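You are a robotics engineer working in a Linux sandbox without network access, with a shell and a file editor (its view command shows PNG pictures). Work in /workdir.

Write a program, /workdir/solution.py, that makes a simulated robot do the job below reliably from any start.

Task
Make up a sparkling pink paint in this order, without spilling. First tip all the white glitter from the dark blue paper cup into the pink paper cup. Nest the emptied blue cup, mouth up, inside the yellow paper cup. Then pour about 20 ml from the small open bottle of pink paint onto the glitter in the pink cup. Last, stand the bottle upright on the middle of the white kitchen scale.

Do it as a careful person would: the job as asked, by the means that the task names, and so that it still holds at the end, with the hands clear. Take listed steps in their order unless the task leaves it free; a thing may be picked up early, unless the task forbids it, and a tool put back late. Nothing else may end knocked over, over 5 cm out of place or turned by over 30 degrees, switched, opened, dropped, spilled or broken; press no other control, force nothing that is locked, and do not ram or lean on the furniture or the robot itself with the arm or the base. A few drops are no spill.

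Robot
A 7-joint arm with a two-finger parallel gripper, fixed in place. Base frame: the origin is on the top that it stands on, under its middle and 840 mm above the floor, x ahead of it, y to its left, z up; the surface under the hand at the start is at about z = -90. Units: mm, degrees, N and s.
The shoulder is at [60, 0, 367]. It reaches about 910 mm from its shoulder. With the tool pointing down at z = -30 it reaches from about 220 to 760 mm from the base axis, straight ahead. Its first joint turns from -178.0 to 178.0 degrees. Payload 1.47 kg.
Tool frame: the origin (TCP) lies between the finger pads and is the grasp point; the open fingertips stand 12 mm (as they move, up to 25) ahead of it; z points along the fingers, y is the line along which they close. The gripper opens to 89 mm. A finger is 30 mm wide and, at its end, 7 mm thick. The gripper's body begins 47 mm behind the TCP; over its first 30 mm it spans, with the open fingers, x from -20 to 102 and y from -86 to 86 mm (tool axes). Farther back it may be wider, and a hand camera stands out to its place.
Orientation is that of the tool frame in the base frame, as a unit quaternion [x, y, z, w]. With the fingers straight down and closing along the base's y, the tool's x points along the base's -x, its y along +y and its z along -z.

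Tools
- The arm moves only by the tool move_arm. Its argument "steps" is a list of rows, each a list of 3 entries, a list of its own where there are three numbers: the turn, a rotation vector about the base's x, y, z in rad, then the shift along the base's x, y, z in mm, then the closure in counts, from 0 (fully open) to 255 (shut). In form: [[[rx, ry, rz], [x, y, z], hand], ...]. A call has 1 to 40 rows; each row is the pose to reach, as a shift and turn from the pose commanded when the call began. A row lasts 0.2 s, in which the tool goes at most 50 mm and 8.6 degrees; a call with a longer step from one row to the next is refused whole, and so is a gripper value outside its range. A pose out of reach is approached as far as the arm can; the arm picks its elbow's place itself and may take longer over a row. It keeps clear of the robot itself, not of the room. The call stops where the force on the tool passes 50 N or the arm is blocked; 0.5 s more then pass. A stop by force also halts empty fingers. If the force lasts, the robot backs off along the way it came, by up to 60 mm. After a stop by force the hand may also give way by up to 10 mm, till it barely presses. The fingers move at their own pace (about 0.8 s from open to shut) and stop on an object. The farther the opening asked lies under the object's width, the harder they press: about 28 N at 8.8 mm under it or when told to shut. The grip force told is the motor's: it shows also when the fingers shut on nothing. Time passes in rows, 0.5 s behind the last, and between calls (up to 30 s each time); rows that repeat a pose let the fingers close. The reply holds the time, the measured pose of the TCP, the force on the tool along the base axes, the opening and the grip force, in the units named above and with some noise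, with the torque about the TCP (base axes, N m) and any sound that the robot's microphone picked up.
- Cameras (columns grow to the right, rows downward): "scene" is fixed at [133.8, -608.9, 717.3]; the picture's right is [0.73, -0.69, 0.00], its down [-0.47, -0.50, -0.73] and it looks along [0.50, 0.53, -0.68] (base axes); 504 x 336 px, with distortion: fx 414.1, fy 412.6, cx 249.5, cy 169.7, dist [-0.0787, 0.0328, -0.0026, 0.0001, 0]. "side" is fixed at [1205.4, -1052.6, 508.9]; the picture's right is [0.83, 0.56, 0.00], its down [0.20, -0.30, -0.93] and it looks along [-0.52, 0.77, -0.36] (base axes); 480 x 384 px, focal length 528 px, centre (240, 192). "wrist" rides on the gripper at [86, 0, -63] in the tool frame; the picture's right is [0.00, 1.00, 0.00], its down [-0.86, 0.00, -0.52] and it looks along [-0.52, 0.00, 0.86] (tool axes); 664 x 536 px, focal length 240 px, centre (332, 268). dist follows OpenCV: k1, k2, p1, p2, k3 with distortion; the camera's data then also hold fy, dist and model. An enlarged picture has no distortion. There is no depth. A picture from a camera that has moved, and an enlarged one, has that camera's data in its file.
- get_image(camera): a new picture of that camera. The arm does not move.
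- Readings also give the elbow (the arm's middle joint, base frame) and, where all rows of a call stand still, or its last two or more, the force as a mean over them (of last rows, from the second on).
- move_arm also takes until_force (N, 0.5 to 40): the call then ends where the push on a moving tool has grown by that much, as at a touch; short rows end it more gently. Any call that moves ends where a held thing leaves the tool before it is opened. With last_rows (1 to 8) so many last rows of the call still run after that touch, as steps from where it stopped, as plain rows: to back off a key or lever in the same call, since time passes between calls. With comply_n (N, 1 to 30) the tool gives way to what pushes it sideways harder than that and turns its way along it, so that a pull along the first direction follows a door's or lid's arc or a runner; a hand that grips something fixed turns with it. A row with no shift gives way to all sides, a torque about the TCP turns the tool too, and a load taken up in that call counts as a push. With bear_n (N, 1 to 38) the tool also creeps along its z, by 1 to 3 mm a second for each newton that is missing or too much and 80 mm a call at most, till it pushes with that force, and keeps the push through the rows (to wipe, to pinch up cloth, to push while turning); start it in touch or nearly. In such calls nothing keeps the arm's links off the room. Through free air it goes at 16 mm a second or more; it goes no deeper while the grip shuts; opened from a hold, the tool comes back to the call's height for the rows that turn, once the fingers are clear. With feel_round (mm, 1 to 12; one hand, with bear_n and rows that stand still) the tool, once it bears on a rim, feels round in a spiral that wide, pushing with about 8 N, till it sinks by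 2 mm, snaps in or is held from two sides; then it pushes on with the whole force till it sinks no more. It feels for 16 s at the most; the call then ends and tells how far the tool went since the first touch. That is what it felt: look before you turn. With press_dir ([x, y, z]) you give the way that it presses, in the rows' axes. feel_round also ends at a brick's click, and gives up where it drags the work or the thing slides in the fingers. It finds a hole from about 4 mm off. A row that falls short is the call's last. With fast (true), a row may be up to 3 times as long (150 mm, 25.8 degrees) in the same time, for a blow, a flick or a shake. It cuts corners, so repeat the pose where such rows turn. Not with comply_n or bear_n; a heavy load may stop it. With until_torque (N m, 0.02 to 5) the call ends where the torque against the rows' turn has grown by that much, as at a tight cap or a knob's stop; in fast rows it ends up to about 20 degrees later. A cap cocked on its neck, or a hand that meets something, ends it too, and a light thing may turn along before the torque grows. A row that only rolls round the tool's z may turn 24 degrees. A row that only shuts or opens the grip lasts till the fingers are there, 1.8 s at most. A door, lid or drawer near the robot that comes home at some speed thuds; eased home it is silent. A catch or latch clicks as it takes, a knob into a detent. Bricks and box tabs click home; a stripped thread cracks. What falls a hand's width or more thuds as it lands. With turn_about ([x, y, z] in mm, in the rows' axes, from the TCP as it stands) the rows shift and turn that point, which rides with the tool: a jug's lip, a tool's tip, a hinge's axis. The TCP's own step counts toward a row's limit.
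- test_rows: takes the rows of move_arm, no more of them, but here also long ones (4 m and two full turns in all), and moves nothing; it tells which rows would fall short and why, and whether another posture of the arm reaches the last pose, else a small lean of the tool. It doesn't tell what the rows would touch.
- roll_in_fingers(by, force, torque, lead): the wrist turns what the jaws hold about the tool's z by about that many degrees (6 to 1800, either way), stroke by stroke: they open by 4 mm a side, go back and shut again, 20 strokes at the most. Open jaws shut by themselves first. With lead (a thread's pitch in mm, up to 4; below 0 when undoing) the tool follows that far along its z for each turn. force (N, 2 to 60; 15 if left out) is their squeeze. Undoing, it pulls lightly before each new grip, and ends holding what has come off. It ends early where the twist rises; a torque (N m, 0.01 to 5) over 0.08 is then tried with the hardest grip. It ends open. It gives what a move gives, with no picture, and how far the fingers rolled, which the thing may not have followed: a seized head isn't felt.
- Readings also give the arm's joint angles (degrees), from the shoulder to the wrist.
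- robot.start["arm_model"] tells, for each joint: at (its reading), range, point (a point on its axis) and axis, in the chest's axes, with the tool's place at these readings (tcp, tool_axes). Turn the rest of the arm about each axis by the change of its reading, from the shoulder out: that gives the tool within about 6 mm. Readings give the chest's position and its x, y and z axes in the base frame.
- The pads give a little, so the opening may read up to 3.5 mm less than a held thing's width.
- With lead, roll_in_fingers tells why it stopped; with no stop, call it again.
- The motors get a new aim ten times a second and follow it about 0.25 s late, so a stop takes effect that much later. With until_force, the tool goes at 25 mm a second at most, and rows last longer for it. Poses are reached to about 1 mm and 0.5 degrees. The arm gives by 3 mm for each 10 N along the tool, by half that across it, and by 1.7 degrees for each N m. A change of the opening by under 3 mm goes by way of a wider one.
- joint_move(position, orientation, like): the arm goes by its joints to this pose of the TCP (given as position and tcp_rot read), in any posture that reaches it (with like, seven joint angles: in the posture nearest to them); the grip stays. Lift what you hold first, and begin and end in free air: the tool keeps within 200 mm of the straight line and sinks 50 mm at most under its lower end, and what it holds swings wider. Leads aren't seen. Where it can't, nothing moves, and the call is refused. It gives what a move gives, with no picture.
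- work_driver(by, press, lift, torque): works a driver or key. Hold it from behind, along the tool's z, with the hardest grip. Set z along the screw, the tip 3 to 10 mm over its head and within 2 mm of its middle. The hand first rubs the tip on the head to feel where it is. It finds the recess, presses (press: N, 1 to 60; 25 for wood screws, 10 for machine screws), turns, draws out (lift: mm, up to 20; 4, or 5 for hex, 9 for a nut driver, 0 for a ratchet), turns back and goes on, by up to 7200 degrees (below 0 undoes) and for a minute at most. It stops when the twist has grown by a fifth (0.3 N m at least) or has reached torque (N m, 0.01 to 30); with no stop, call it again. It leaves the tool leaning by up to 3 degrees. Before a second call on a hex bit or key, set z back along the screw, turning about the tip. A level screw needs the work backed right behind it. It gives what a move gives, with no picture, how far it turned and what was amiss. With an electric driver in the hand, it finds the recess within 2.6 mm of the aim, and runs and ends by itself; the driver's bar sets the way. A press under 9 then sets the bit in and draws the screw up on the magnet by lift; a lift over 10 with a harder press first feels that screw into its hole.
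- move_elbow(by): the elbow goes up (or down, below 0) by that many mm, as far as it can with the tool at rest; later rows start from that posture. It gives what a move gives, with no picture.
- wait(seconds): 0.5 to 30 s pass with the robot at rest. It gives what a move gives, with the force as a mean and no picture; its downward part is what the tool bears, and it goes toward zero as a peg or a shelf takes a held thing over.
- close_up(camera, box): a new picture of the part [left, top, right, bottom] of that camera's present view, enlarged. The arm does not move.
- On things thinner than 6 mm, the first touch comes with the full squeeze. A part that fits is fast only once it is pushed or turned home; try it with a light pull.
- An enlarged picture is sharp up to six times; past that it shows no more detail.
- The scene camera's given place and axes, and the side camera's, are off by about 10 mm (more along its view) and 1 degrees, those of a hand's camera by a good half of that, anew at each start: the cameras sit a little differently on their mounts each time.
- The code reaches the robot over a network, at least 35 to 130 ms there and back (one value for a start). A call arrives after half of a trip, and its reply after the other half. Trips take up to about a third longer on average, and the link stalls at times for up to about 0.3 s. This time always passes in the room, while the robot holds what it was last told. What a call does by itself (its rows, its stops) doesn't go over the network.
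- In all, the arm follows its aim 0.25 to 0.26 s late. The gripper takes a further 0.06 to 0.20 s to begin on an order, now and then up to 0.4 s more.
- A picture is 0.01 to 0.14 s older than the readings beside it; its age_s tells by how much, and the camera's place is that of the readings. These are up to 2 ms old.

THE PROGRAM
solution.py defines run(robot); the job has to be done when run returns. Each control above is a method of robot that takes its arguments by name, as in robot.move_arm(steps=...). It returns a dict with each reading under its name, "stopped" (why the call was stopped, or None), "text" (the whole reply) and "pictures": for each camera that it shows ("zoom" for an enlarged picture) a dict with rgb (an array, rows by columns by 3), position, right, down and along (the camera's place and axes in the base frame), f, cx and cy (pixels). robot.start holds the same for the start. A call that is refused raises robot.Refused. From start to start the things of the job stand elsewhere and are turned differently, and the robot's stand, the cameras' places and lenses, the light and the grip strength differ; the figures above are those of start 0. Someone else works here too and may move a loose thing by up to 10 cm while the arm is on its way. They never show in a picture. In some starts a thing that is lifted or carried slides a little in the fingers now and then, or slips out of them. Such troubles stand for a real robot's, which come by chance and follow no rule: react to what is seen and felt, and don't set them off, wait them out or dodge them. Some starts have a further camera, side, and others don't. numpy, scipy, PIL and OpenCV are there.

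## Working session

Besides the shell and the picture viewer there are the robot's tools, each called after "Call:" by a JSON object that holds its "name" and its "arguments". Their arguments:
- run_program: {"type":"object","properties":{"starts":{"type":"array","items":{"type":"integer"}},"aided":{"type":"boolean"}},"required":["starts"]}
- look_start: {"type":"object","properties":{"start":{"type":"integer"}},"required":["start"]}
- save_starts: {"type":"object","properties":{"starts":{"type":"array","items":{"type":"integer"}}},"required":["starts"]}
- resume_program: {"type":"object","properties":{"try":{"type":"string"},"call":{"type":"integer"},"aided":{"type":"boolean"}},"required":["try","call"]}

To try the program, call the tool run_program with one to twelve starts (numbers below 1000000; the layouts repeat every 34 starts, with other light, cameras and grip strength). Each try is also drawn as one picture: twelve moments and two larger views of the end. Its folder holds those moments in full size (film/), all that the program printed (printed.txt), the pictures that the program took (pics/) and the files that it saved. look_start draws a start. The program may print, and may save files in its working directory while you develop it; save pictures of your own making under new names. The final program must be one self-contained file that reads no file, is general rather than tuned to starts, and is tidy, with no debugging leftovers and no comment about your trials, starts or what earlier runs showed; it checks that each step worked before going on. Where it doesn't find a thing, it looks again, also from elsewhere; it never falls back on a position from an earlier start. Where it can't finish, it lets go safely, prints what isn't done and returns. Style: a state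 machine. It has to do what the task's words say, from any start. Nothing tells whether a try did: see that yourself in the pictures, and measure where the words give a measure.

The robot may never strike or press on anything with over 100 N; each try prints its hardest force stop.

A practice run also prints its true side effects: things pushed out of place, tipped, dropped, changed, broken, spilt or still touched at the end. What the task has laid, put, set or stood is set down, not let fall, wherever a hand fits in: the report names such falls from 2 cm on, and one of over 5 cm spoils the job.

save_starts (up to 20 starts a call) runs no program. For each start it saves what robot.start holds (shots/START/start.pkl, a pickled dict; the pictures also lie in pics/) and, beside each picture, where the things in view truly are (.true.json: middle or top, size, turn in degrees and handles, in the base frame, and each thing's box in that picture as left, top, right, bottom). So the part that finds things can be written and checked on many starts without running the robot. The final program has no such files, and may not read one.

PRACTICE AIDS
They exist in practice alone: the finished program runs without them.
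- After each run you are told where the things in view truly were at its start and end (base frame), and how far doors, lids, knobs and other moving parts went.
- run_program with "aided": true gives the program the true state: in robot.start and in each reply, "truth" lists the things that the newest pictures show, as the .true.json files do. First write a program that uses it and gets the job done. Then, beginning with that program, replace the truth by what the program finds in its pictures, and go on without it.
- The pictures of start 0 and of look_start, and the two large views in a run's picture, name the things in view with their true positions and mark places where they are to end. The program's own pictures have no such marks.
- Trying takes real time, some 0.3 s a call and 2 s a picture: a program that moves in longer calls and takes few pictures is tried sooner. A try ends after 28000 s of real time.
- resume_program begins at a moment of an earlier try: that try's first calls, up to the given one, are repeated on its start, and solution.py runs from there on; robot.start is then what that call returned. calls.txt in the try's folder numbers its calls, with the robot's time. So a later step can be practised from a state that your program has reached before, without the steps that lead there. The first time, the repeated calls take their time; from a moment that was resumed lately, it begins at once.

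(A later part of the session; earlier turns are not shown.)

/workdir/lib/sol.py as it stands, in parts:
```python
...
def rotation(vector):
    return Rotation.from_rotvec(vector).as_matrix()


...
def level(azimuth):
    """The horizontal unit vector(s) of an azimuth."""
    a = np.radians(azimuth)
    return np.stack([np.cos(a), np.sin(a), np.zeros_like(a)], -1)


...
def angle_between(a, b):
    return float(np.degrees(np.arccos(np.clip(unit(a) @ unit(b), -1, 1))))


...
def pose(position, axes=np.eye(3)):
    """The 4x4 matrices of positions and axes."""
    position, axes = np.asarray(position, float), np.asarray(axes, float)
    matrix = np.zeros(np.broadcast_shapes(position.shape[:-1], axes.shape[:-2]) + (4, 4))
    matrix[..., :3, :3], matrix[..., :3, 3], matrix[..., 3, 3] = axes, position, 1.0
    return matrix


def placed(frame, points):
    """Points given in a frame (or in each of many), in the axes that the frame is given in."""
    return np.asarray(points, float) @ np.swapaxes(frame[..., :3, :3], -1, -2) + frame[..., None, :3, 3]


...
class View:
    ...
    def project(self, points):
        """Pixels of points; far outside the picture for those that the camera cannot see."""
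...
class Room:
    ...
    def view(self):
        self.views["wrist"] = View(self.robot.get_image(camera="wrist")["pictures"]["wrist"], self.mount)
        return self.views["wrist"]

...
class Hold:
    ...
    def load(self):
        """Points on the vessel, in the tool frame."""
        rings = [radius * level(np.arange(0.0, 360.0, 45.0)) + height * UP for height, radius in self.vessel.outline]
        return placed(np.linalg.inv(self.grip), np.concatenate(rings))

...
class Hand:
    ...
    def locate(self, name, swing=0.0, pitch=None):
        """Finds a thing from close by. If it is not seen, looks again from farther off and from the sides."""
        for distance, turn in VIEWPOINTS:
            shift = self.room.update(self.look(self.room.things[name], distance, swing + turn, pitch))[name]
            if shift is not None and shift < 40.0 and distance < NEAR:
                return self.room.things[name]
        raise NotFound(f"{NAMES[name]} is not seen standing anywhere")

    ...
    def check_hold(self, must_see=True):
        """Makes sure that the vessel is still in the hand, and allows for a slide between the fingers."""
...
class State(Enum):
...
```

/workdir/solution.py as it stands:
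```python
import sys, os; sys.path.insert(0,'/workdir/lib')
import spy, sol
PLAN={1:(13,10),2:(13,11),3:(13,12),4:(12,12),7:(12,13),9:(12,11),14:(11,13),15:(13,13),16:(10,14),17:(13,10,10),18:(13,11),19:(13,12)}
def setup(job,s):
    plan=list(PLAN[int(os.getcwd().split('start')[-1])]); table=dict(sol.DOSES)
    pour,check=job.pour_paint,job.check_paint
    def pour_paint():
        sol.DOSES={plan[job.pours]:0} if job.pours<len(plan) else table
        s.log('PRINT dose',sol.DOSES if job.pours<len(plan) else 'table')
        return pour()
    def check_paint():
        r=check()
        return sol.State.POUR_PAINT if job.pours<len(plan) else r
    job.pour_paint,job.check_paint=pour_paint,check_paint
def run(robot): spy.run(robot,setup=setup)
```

View /workdir/view/a.png

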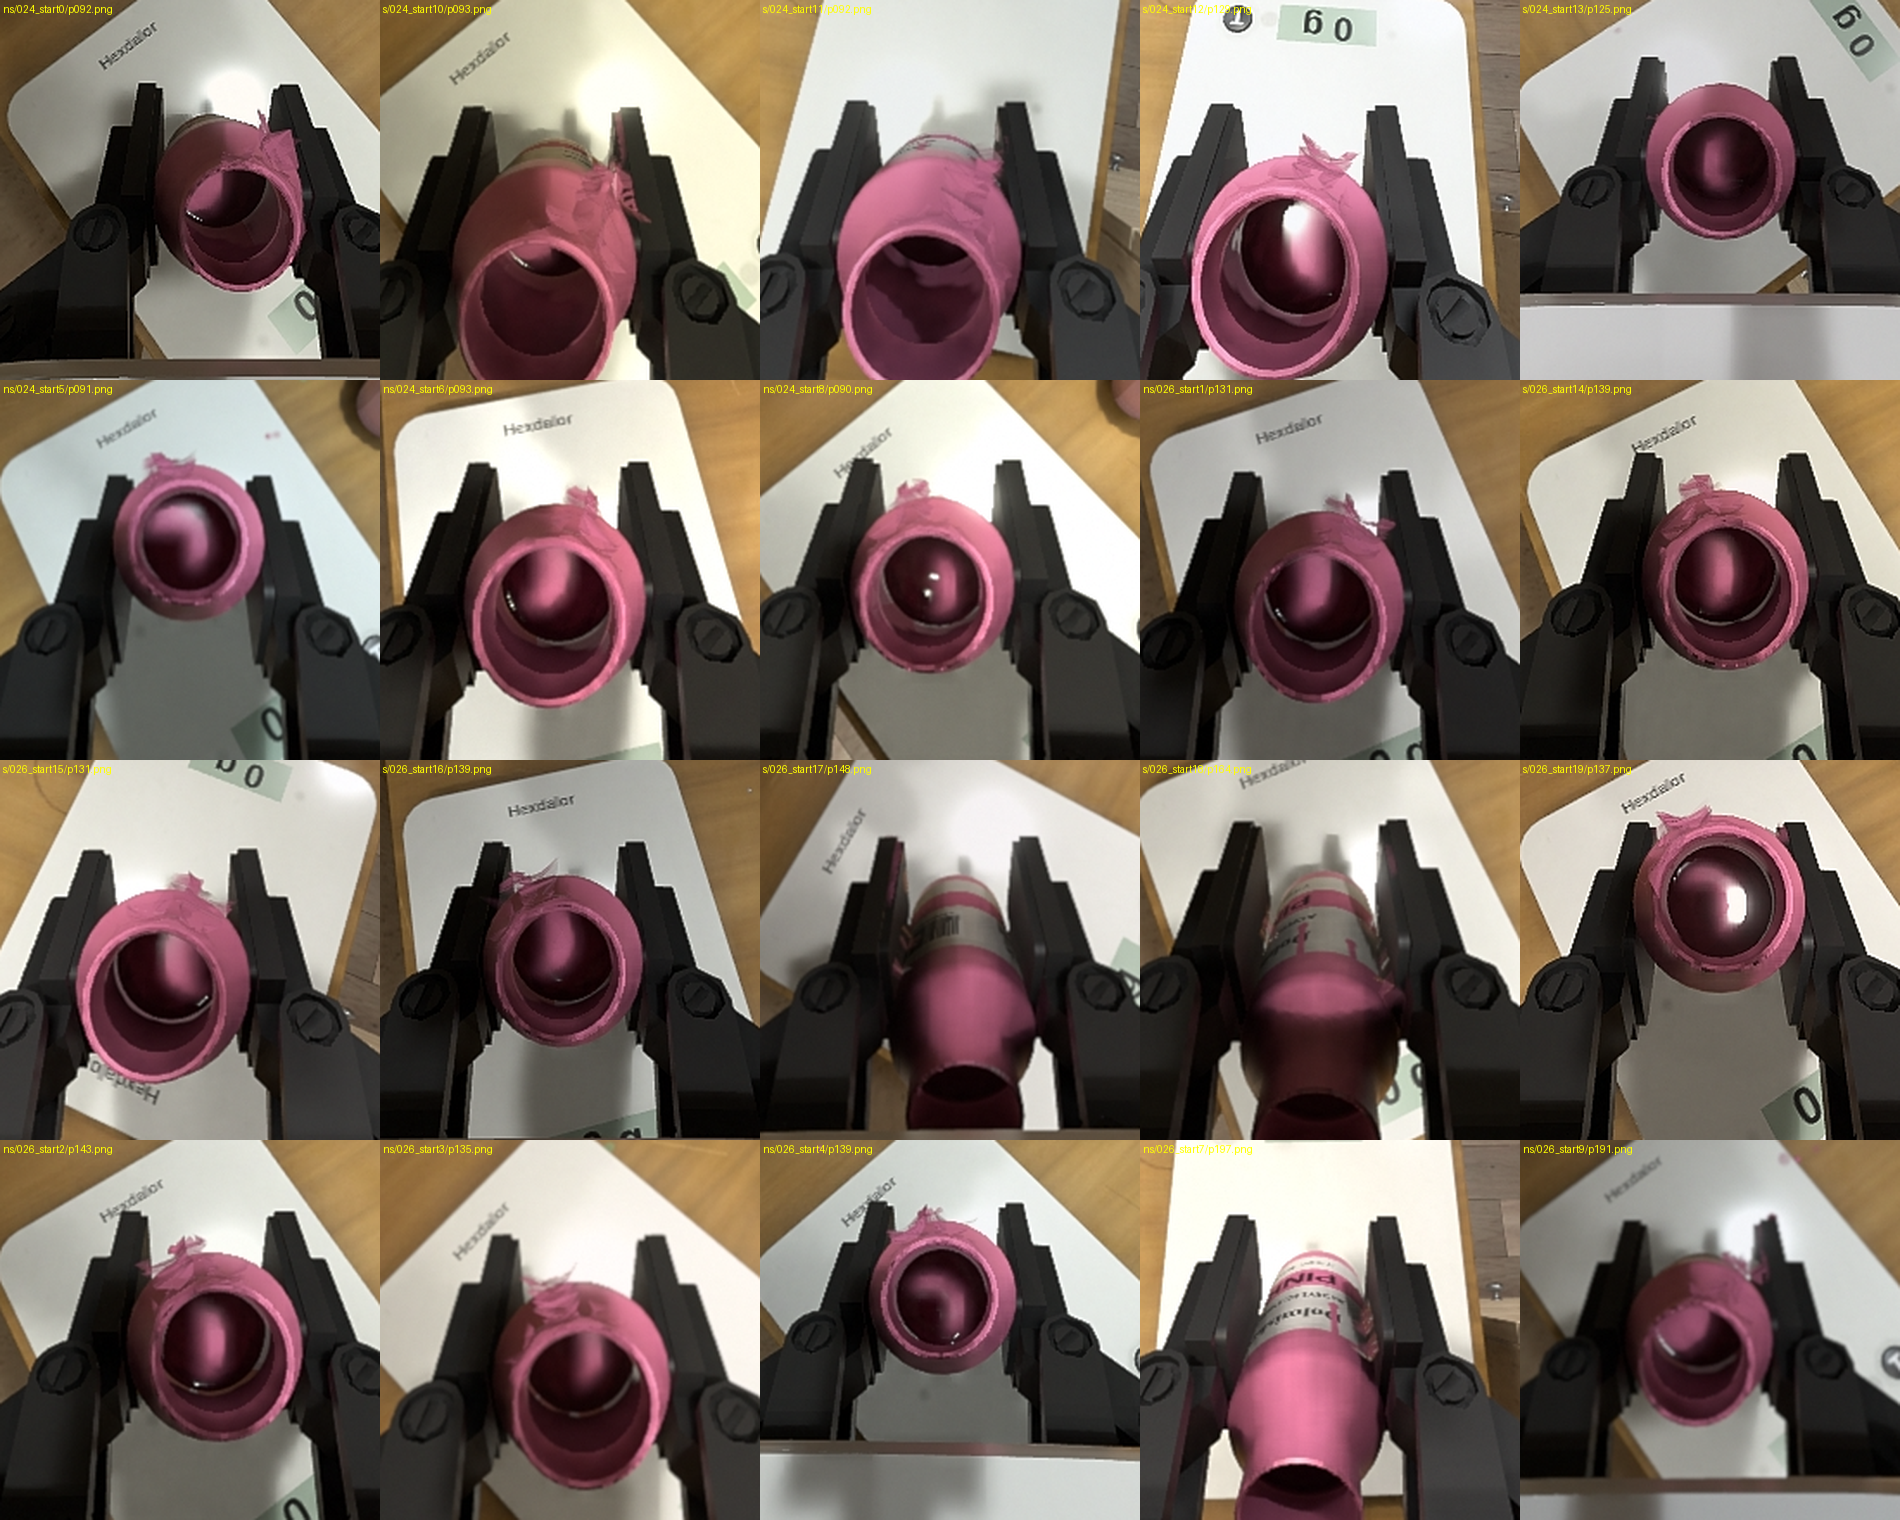

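```bash
cd /workdir; cat > tools/dry_solution.py <<'EOF'
import sys, os; sys.path.insert(0,'/workdir/lib')
import spy, sol
def setup(job,s):
    sol.PAINT_TILT=62.0
    def check_paint():
        job.hand.locate("pink"); job.hand.check_hold(must_see=False); job.hand.locate("pink",35.0); job.hand.locate("pink",-35.0); job.hand.check_hold(must_see=False)
        return sol.State.POUR_PAINT if job.pours<4 else sol.State.STAND_BOTTLE
    job.check_paint=check_paint
    job.recover=lambda: sol.State.DONE
def run(robot): spy.run(robot,setup=setup)
EOF
cp tools/dry_solution.py solution.py
```

```text
(no output)
```

Call:
{"name": "run_program", "arguments": {"starts": [7,17,18,12], "aided": true}}

```text
start 7: the program ran to its end; ended at 262 s after 205 calls; force stops 0; side effects: none; picture: runs/027_start7/film.png
truly, at the start (base frame, mm): paper cup middle [662.0, -464.0, -54.0], turned 158.0 degrees; paper cup middle [691.0, -260.0, -54.0], turned -151.0 degrees; paper cup middle [673.0, 31.0, -54.0], turned -171.0 degrees; paint bottle middle [328.0, -463.0, -46.0], turned -14.0 degrees; kitchen scale pan top [408.0, -213.0, -72.0], turned 0.0 degrees; lamp plug middle [630.0, 238.0, 70.0], turned 0.0 degrees
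truly, at the end (base frame, mm): paper cup middle [673.0, 31.0, -28.0], turned -168.0 degrees; paper cup middle [691.0, -260.0, -54.0], turned -151.0 degrees; paper cup middle [673.0, 31.0, -54.0], turned -171.0 degrees; paint bottle middle [407.0, -211.0, -28.0], turned 18.0 degrees; kitchen scale pan top [408.0, -213.0, -72.0], turned 0.0 degrees; sponge middle [180.0, -90.0, 16.0]; kitchen scale middle [408.0, -231.0, -81.0], turned 0.0 degrees; kitchen scale tare button middle [463.0, -317.0, -71.0], slid to -0.0 (shut 0.0, open 2.0); cotton rag middle [-36.0, -56.0, 3.0], its own corners [[-167.0, -181.0, 3.0], [71.0, -189.0, 4.0], [83.0, 52.0, 3.0], [-153.0, 62.0, 5.0]], 100% lying open
truly, parts that move: kitchen scale tare button slides from 0 (shut) to 2 (open) mm: -0 at the start, -0 to -0 on the way, -0 at the end; lamp button slides from 0 (shut) to 3 (open) mm: -0 at the start, -0 to -0 on the way, -0 at the end
The bottle stands 1 mm from the middle of the pan.
Not done: pour about 20 ml of paint onto the glitter.

start 17: the program ran to its end; ended at 247 s after 205 calls; force stops 0; side effects: none; picture: runs/027_start17/film.png
truly, at the start (base frame, mm): paper cup middle [315.0, 695.0, -54.0], turned 17.0 degrees; paper cup middle [184.0, 665.0, -54.0], turned 91.0 degrees; paper cup middle [164.0, 765.0, -54.0], turned 80.0 degrees; paint bottle middle [413.0, 685.0, -46.0], turned 50.0 degrees; kitchen scale pan top [65.0, 458.0, -72.0], turned 90.0 degrees
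truly, at the end (base frame, mm): paper cup middle [164.0, 765.0, -30.0], turned 58.0 degrees; paper cup middle [184.0, 665.0, -54.0], turned 91.0 degrees; paper cup middle [164.0, 765.0, -54.0], turned 80.0 degrees; paint bottle middle [63.0, 460.0, -28.0], turned 119.0 degrees; kitchen scale pan top [65.0, 458.0, -72.0], turned 90.0 degrees; sponge middle [90.0, 230.0, 16.0]; kitchen scale tare button middle [169.0, 513.0, -71.0], slid to -0.0 (shut 0.0, open 2.0); kitchen scale middle [83.0, 458.0, -81.0], turned 90.0 degrees; cotton rag middle [56.0, 14.0, 3.0], its own corners [[181.0, -117.0, 3.0], [189.0, 121.0, 4.0], [-52.0, 133.0, 3.0], [-62.0, -103.0, 5.0]], 100% lying open
truly, parts that move: kitchen scale tare button slides from 0 (shut) to 2 (open) mm: -0 at the start, -0 to -0 on the way, -0 at the end; lamp button slides from 0 (shut) to 3 (open) mm: -0 at the start, -0 to -0 on the way, -0 at the end
The bottle stands 5 mm from the middle of the pan.
Not done: pour about 20 ml of paint onto the glitter.

start 18: the program ran to its end; ended at 268 s after 205 calls; force stops 0; side effects: none; picture: runs/027_start18/film.png
truly, at the start (base frame, mm): paper cup middle [730.0, -243.0, -54.0], turned -71.0 degrees; paper cup middle [688.0, -40.0, -54.0], turned 118.0 degrees; paper cup middle [541.0, 126.0, -54.0], turned -45.0 degrees; paint bottle middle [579.0, -118.0, -46.0], turned 122.0 degrees; kitchen scale pan top [408.0, -47.0, -72.0], turned 0.0 degrees; lamp plug middle [630.0, 238.0, 70.0], turned 0.0 degrees
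truly, at the end (base frame, mm): paper cup middle [541.0, 126.0, -27.0], turned -11.0 degrees; paper cup middle [688.0, -40.0, -54.0], turned 118.0 degrees; paper cup middle [541.0, 126.0, -54.0], turned -45.0 degrees; paint bottle middle [411.0, -45.0, -28.0], turned -164.0 degrees; kitchen scale pan top [408.0, -47.0, -72.0], turned 0.0 degrees; sponge middle [180.0, -90.0, 16.0]; kitchen scale tare button middle [463.0, -151.0, -71.0], slid to -0.0 (shut 0.0, open 2.0); kitchen scale middle [408.0, -65.0, -81.0], turned 0.0 degrees; cotton rag middle [-36.0, -56.0, 3.0], its own corners [[-167.0, -181.0, 3.0], [71.0, -189.0, 4.0], [83.0, 52.0, 3.0], [-153.0, 62.0, 5.0]], 100% lying open
truly, parts that move: kitchen scale tare button slides from 0 (shut) to 2 (open) mm: -0 at the start, -0 to -0 on the way, -0 at the end; lamp button slides from 0 (shut) to 3 (open) mm: -0 at the start, -0 to -0 on the way, -0 at the end
The bottle stands 6 mm from the middle of the pan.
Not done: pour about 20 ml of paint onto the glitter.

start 12: the program ran to its end; ended at 276 s after 223 calls; force stops 0; side effects: none; picture: runs/027_start12/film.png
truly, at the start (base frame, mm): paper cup middle [695.0, 422.0, -54.0], turned 130.0 degrees; paper cup middle [522.0, 394.0, -54.0], turned 124.0 degrees; paper cup middle [299.0, 493.0, -54.0], turned -158.0 degrees; paint bottle middle [600.0, 144.0, -46.0], turned -147.0 degrees; kitchen scale pan top [417.0, 231.0, -72.0], turned 45.0 degrees; lamp plug middle [278.0, 684.0, 70.0], turned 45.0 degrees; sponge middle [191.0, 134.0, 16.0]
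truly, at the end (base frame, mm): paper cup middle [299.0, 496.0, -30.0], turned 159.0 degrees; paper cup middle [522.0, 394.0, -54.0], turned 124.0 degrees; paper cup middle [299.0, 496.0, -54.0], turned -156.0 degrees; paint bottle middle [413.0, 233.0, -28.0], turned -149.0 degrees; kitchen scale pan top [417.0, 231.0, -72.0], turned 45.0 degrees; sponge middle [191.0, 134.0, 16.0]; kitchen scale middle [429.0, 218.0, -81.0], turned 45.0 degrees; kitchen scale tare button middle [529.0, 196.0, -71.0], slid to -0.0 (shut 0.0, open 2.0); cotton rag middle [14.0, 5.0, 3.0], its own corners [[10.0, -175.0, 3.0], [184.0, -13.0, 4.0], [22.0, 167.0, 3.0], [-152.0, 6.0, 5.0]], 100% lying open
truly, parts that move: kitchen scale tare button slides from 0 (shut) to 2 (open) mm: -0 at the start, -0 to -0 on the way, -0 at the end; lamp button slides from 0 (shut) to 3 (open) mm: -0 at the start, -0 to -0 on the way, -0 at the end
The bottle stands 3 mm from the middle of the pan.
Not done: pour about 20 ml of paint onto the glitter.
```

```bash
cd /workdir; for d in runs/027_start*; do echo $d; awk '/take_bottle\/take\/grip/{f=1} f' $d/log.txt | awk '/^ *[0-9]+ /{n=$1; if(match($0,/ w=[0-9.]*/)) w=substr($0,RSTART+3,RLENGTH-3)} /find_slide/{s=$0; sub(/.*find_slide\] /,"",s)} /HOLDERR/{sub(/.*HOLDERR /,""); print "  ",n,"w",w,"slide",s,"err",$0}'; done
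```

```text
runs/027_start12
   91 w 32.5 slide [-0.2 -0.6 -0.2  0.7  0.6] err [-0.3 -0.1 -0.8] tilt 0 vs 0
   99 w 32.0 slide [ 0.6 -0.7 -0.3  0.6  0.3] err [ 0.1 -0.1 -1.4] tilt 55 vs 55
   108 w 32.0 slide [-0.   0.1 -0.6  0.7  0.2] err [-0.1  0.6 -1.6] tilt 0 vs 0
   115 w 32.0 slide [-0.1  0.2  0.1  0.7  0.5] err [ 0.   0.2 -0.3] tilt 0 vs 0
   123 w 32.0 slide [-0.  -0.7 -0.1  0.6  0.4] err [-0.4 -0.3 -0.7] tilt 55 vs 55
   132 w 31.9 slide [ 0.7 -0.  -4.5  0.   3.4] err [ 0.  -0.7  0.1] tilt 3 vs 3
   139 w 31.9 slide [2.5 0.1 1.2 0.5 3.3] err [-0.2 -0.7 -1.2] tilt 3 vs 3
   156 w 31.9 slide [ 0.6 -0.8  0.6 -0.  -0.2] err [-0.3 -0.9 -0.5] tilt 55 vs 55
   165 w 31.9 slide [-0.5 -1.2  0.1 -0.  -0.4] err [-0.7 -2.6 -1.1] tilt 0 vs 0
   181 w 31.9 slide [ 2.3  0.7 -0.7  0.   2.9] err [-0.2 -0.8 -0.8] tilt 4 vs 3
   189 w 31.9 slide [ 1.3 -1.1  0.6  0.   2.9] err [-2.4 -2.2 -0.4] tilt 59 vs 55
   198 w 31.9 slide [ 1.3 -0.4 -0.3  0.   3. ] err [-1.3 -0.6 -1. ] tilt 4 vs 3
   205 w 31.9 slide [0.6 0.7 1.6 0.  0.6] err [-0.7  0.4  1.4] tilt 16 vs 15
   211 w 31.9 slide [ 0.5 -1.1  0.5  0.   0.2] err [-0.9 -1.1 -0. ] tilt 1 vs 0
   213 w 31.9 slide [ 0.2 -1.4  0.4  0.   0.4] err [-0.3 -1.1  0.1] tilt 1 vs 0
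runs/027_start17
   91 w 33.1 slide [ 0.7 -0.7  0.1  0.   1.1] err [ 0.9  0.4 -0.3] tilt 0 vs 0
   99 w 33.1 slide [ 0.7  0.3 -0.2 -0.   2. ] err [ 0.2 -0.4 -0.9] tilt 55 vs 55
   108 w 33.1 slide [ 0.5 -0.7 -0.9  0.   1.1] err [ 0.5  0.1 -1.1] tilt 0 vs 0
   115 w 33.1 slide [ 0.8 -1.6 -1.7  0.   1.1] err [ 1.2 -0.9 -2.2] tilt 0 vs 0
   123 w 33.0 slide [ 0.2  0.1 -0.3 -0.   2.3] err [ 0.4  0.1 -1.2] tilt 55 vs 55
   132 w 33.0 slide [-0.2 -1.9 -1.1  0.   0.8] err [ 0.1 -1.  -0.9] tilt 0 vs 0
   139 w 33.0 slide [ 0.1 -1.1 -1.7  0.   0.8] err [ 0.7 -0.1 -1.8] tilt 0 vs 0
   147 w 33.0 slide [ 0.1 -0.  -1.  -0.   2.1] err [ 0.6 -0.3 -2.2] tilt 55 vs 55
   156 w 32.0 slide [-1.1  0.  -1.7  0.   0.9] err [-0.6  1.1 -1.9] tilt 0 vs 0
   163 w 32.0 slide [-0.8 -1.2 -1.8  0.   1.2] err [-0.2 -0.5 -1.8] tilt 0 vs 0
   171 w 32.0 slide [-4.1  0.4 -3.  -0.   0. ] err [-2.  -0.4 -3.3] tilt 54 vs 55
   180 w 31.7 slide [-5.3 -1.1 -8.1  0.  -1.6] err [1.9 0.9 0.1] tilt 3 vs 1
   187 w 31.7 slide [ 0.3  1.1  0.6 -0.   0.3] err [ 1.   1.9 -0.4] tilt 1 vs 0
   193 w 31.7 slide [-9.2  0.4 -7.7 -0.  -5.1] err [3.3 0.9 3.2] tilt 7 vs 5
   195 w 31.7 slide [ 0.3  0.1 -0.7 -0.  -0.2] err [3.4 0.4 2.5] tilt 2 vs 0
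runs/027_start18
   91 w 32.7 slide [ 0.3  0.6 -0.8  0.   1.2] err [-0.3  0.7 -1.2] tilt 0 vs 0
   99 w 32.8 slide [-0.1  1.3 -0.5  0.   0.8] err [-1.2  0.7 -1. ] tilt 55 vs 55
   108 w 31.9 slide [-1.6  0.5 -1.4  0.   1.2] err [-2.1  1.  -1.1] tilt 0 vs 0
   115 w 31.9 slide [-3.1  0.2 -1.8 -0.  -0.7] err [ 1.  -0.5  0.3] tilt 2 vs 1
   123 w 31.7 slide [ 0.5  1.3 -2.1 -0.   1. ] err [-0.5  0.2 -2.7] tilt 55 vs 55
   132 w 31.7 slide [ 0.1  0.2 -3.1  0.   1.1] err [ 0.3  0.1 -2.7] tilt 0 vs 0
   139 w 31.7 slide [-1.9  0.3 -4.5 -0.  -0.6] err [-1.3 -0.3 -4.3] tilt 2 vs 0
   147 w 31.7 slide [-5.9  1.1 -6.9  0.  -3.8] err [-1.1 -0.3 -6.1] tilt 49 vs 55
   156 w 31.7 slide [ -9.6  -0.4 -10.1   0.   -7. ] err [ 2.4 -0.2  1.1] tilt 10 vs 7
   163 w 31.7 slide [-0.   0.4  0.1  0.  -0.4] err [2.2 0.4 0.9] tilt 3 vs 0
   171 w 31.7 slide None err [ 1.8 -0.1  1.5] tilt 53 vs 55
   180 w 31.7 slide [ 0.6  0.6 -0.   0.  -0.4] err [3.1 0.2 1.3] tilt 2 vs 0
   187 w 31.7 slide [ 0.7  0.1 -0.1  0.  -0.5] err [ 2.8 -0.3  0.8] tilt 3 vs 0
   193 w 31.7 slide [-4.   0.8 -2.4 -0.  -2.5] err [ 3.6 -0.1  2.2] tilt 5 vs 3
   195 w 31.7 slide [ 0.3  0.1 -0.3 -0.   0.2] err [ 3.3 -0.1  2. ] tilt 2 vs 0
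runs/027_start7
   91 w 33.2 slide [-0.1 -0.9 -0.4  0.2  0.7] err [ 0.2 -0.8 -0.7] tilt 0 vs 0
   99 w 32.7 slide [ 0.2 -0.7 -0.6  0.4  0.9] err [ 0.4 -0.3 -1.6] tilt 55 vs 55
   108 w 32.7 slide [ 0.3  0.1 -0.8  0.   0.3] err [ 0.7 -0.8 -0.5] tilt 0 vs 0
   115 w 32.7 slide [0.3 1.1 0.3 0.  0.4] err [ 1.1 -0.3  0.1] tilt 1 vs 0
   123 w 31.8 slide [ 0.2 -1.1 -0.   0.4  1. ] err [ 0.8 -0.1 -1.1] tilt 55 vs 55
   132 w 31.6 slide [ 1.6 -0.8 -2.   0.   3.4] err [ 0.5 -0.6  0.2] tilt 3 vs 4
   139 w 31.6 slide [ 0.6  1.8 -0.6  0.   0.2] err [ 0.4  0.8 -1.2] tilt 0 vs 0
   147 w 31.6 slide [-0.2  0.  -1.1 -0.  -0.2] err [ 0.1 -0.1 -0.5] tilt 55 vs 55
   156 w 31.6 slide [ 0.8  1.1 -0.   0.   0. ] err [0.8 0.4 0.1] tilt 0 vs 0
   163 w 31.6 slide [ 0.5  1.6 -0.1  0.   0.1] err [ 1.1  0.5 -0.3] tilt 1 vs 0
   171 w 31.6 slide [ 3.2 -0.  -1.7 -0.   2.7] err [ 1.6 -0.2 -1. ] tilt 58 vs 55
   180 w 31.6 slide [ 3.5  1.1 -0.8  0.   2.9] err [-0.5 -1.3  0.3] tilt 3 vs 3
   187 w 31.6 slide [-0.1  0.8 -0.2  0.   0.5] err [-0.7 -0.2 -0.5] tilt 0 vs 0
   193 w 31.6 slide [ 2.6 -0.4 -1.4  0.5  3.9] err [-0.4 -0.3 -0.2] tilt 5 vs 4
   195 w 31.6 slide [-0.1 -0.3  0.4  0.  -0.1] err [-0.2 -0.9  0.4] tilt 1 vs 0
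```

```bash
cd /workdir; cp -r src old/src_v2; time python3 tools/t_hold.py bottle 026_start7 026_start17 026_start18 027_start17 027_start18 2>&1 | cut -c1-150 | tail -100
```

```text
026_start7
    124:[-4.8 -1.4 -2.8  0.  -2. ] err[ 1.8  0.7  0.1 -2.3] t51 s56
    132:None[[22, 33, 30], [27, 15, 17]]
    136:None[[27, 21, 27], [12, 19, 13]]
    140:[-4.8 -1.7  3.8 -0.  13.2] err[11.2  1.3 -8.1  2. ] t15 s32
    144:None[[20, 17, 20], [9, 26, 12]]
    149:None[[11, 20, 23], [10, 13, 10]]
    157:[-7.7 -0.4  0.2  0.  20.9] err[18.8 -0.4 -4.2 -1.9] t19 s31
    161:None[[20, 14, 29], [7, 20, 10]]
    165:None[[28, 27, 24], [21, 13, 26]]
    169:None[[26, 21, 26], [16, 18, 10]]
    174:None[[18, 10, 22], [14, 10, 15]]
    182:None[[18, 11, 35], [10, 18, 12]]
    186:None[[18, 12, 34], [10, 15, 13]]
    190:None[[18, 21, 31], [14, 10, 11]]
    194:None[[11, 32, 24], [10, 6, 21]]
    197:None[[23, 27, 20], [15, 18, 14]]
    199:None[[8, 28, 14], [14, 16, 16]]
    202:None[[8, 24, 21], [14, 18, 15]]
    206:None[[12, 14, 20], [12, 15, 13]]
    210:None[[18, 27, 28], [21, 7, 11]]
    213:None[[13, 23, 32], [26, 7, 10]]
    215:None[[11, 16, 32], [19, 2, 17]]
    218:None[[8, 22, 13], [15, 6, 13]]
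    222:None[[18, 28, 28], [18, 11, 14]]
    225:None[[12, 12, 16], [14, 5, 11]]
    227:None[[10, 12, 16], [23, 7, 14]]
    230:None[[13, 20, 18], [17, 10, 15]]
    234:None[[26, 28, 15], [16, 18, 7]]
    237:None[[24, 0, 0], [18, 0, 0]]
026_start17
    107:[-3.2 -1.7 -2.8 -0.  -0.9] err[0.4 0.4 0.6 1.1] t2 s60
    111:[-3.5 -0.7 -2.8 -0.  -0.7] err[1.  0.6 0.3 1.4] t2 s59
    116:[-7.9  0.4 -1.9  0.  -2.2] err[ 2.3 -0.6 -1.9 -3.1] t50 s33
    128:[-0.7 -1.3 -3.2 -0.  -2.8] err[1.4 0.8 0.9 0.5] t3 s69
    141:[-7.4 -1.1 -4.1 -0.  -4.9] err[ 3.1  0.8 -1.1  4.9] t10 s44
    145:None[[41, 9, 27], [8, 16, 10]]
    148:None[[22, 11, 30], [7, 17, 13]]
    150:None[[18, 5, 17], [26, 26, 13]]
    153:None[[22, 8, 31], [11, 18, 6]]
    157:None[[20, 20, 18], [8, 31, 16]]
    160:None[[17, 31, 11], [22, 30, 9]]
    162:None[[12, 25, 8], [27, 15, 8]]
    165:None[[21, 25, 11], [16, 29, 8]]
    169:None[[29, 28, 17], [22, 40, 14]]
    172:None[[23, 26, 11], [19, 21, 13]]
    174:None[[17, 25, 18], [18, 21, 14]]
    177:None[[30, 0, 19], [15, 20, 13]]
    181:None[[21, 0, 0], [12, 0, 0]]
026_start18
    107:None[[46, 31, 45], [10, 33, 11]]
    111:None[[47, 22, 21], [5, 27, 12]]
    115:None[[53, 59, 33], [3, 31, 9]]
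    119:None[[51, 63, 45], [21, 33, 19]]
    124:None[[36, 47, 35], [2, 27, 10]]
    132:None[[10, 28, 46], [1, 36, 15]]
    136:None[[12, 28, 42], [8, 12, 17]]
    140:None[[16, 8, 27], [8, 13, 19]]
    144:None[[12, 34, 8], [13, 20, 14]]
    149:None[[29, 21, 9], [22, 8, 0]]
    157:None[[14, 24, 17], [10, 14, 9]]
    161:None[[17, 20, 13], [18, 13, 10]]
    164:None[[10, 32, 12], [16, 18, 5]]
    166:None[[18, 22, 8], [21, 14, 7]]
    169:None[[22, 28, 8], [16, 19, 3]]
    173:None[[19, 19, 16], [18, 6, 4]]
    176:None[[12, 35, 11], [23, 6, 4]]
    178:None[[25, 18, 10], [28, 4, 3]]
    181:None[[22, 20, 11], [27, 4, 0]]
    185:None[[18, 0, 2], [13, 0, 0]]
027_start17
    166:[-4.4 -0.6 -2.4 -0.  -0.9] err[ 1.5  0.5 -0.   1.3] t2 s65
    171:[-4.1  0.4 -3.  -0.   0. ] err[ 2.1 -0.7 -0.3 -1.2] t54 s57
    179:[-5.  -1.5 -7.6  0.  -1.7] err[ 1.8  0.4 -0.4  1.5] t3 s68
    180:[-5.3 -1.1 -8.1  0.  -1.6] err[1.9 0.9 0.1 1.6] t3 s67
    193:[-9.2  0.4 -7.7 -0.  -5.1] err[3.3 0.9 3.2 2.1] t7 s50
027_start18
    111:[-4.2  0.1 -2.   0.  -0.7] err[ 0.5 -0.1  0.1  1.4] t2 s64
    114:[-3.3  0.5 -1.9 -0.  -0.8] err[-0.2 -0.1  0.4  1.2] t2 s67
    115:[-3.1  0.2 -1.8 -0.  -0.7] err[ 1.  -0.5  0.3  1.3] t2 s66
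    147:[-5.9  1.1 -6.9  0.  -3.8] err[ 1.9 -1.4  0.6 -2.2] t49 s49
    155:[-9.4 -0.4 -9.9  0.  -7.1] err[ 2.2 -0.2  0.8  2.9] t10 s61
    156:[ -9.6  -0.4 -10.1   0.   -7. ] err[ 2.4 -0.2  1.1  3. ] t10 s60
    171:None[[77, 4, 17], [37, 62, 7]]
    193:[-4.   0.8 -2.4 -0.  -2.5] err[ 3.6 -0.1  2.2  2.4] t5 s48
73 err mean [1.7 0.2 0.1 0.5] sd [2.5 0.6 1.4 1.5] max [18.8  1.3  8.1  4.9] slide med [-0.2 -0.1 -1.2  0.   0.3] share [31.4 55.4 64.9]
13 err mean [ 1.3 -0.5 -0.8 -1.5] sd [0.9 0.7 0.8 0.8] max [2.3 1.7 2.9 3.1] slide med [-0.3  0.3 -1.1 -0.   0.8] share [30.3 36.  60.8]
none 60
real	0m28.034s
user	0m27.691s
sys	0m0.176s
```

```bash
cd /workdir; cat > tools/t_over.py <<'EOF'
import sys; sys.path.insert(0,'/workdir/lib')
import numpy as np, sol as S, spy, cv2
from PIL import Image
from scipy.spatial.transform import Rotation as R
def true_frame(p,sign=-1):
    L=p['last']; fr0=S.pose(L['position'],R.from_quat(L['tcp_rot']).as_matrix())@np.linalg.inv(p['grip'][1])
    t=[t for t in p['truth'] if t['name']=='paint bottle'][0]
    best=min((np.arange(0,40,.5)*sign),key=lambda a:abs(S.angle_between((fr0[:3,:3]@S.rotation([0,np.radians(a),0]))[:,2],S.UP)-t.get('tilt',0)))
    A=fr0[:3,:3]@S.rotation([0,np.radians(best),0])
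    return S.pose(np.array(t['centre'])-44*A[:,2],A),fr0
if __name__=='__main__':
    ims=[]
    for a in sys.argv[1:]:
        run,n=a.split(':'); p=[p for p in spy.load(run) if p['n']==int(n)][0]; v=spy.view(run,p); fr,_=true_frame(p)
        K=4; x0,y0=252,280; im=cv2.resize(np.clip(v.rgb[y0:y0+220,x0:x0+160]*1.5,0,255).astype(np.uint8),None,fx=K,fy=K,interpolation=cv2.INTER_CUBIC)
        for h,r in((88,9.3),(88,10.5),(75,10.5),(65,17),(53,17),(28,17),(17,17),(5,17),(0,17)):
            o=S.level(np.arange(0,360,12.)); P=S.placed(fr,r*o+h*S.UP); facing=np.sum((v.place-P)*(o@fr[:3,:3].T),1)>0
            for q,f in zip(v.project(P),facing):
                if f or h in(88,65): cv2.circle(im,tuple(np.round((q-[x0,y0]+.5)*K-.5).astype(int).tolist()),1,(0,255,0) if h in(88,53) else (0,200,255),-1)
        ims.append(im)
    Image.fromarray(np.vstack([np.hstack(ims[k:k+3]) for k in range(0,len(ims),3)])).save('view/a.png')
EOF
python3 tools/t_over.py 026_start7:132 026_start7:197 026_start18:111 026_start18:164 026_start17:148 027_start18:156
```

```text
(no output)
```

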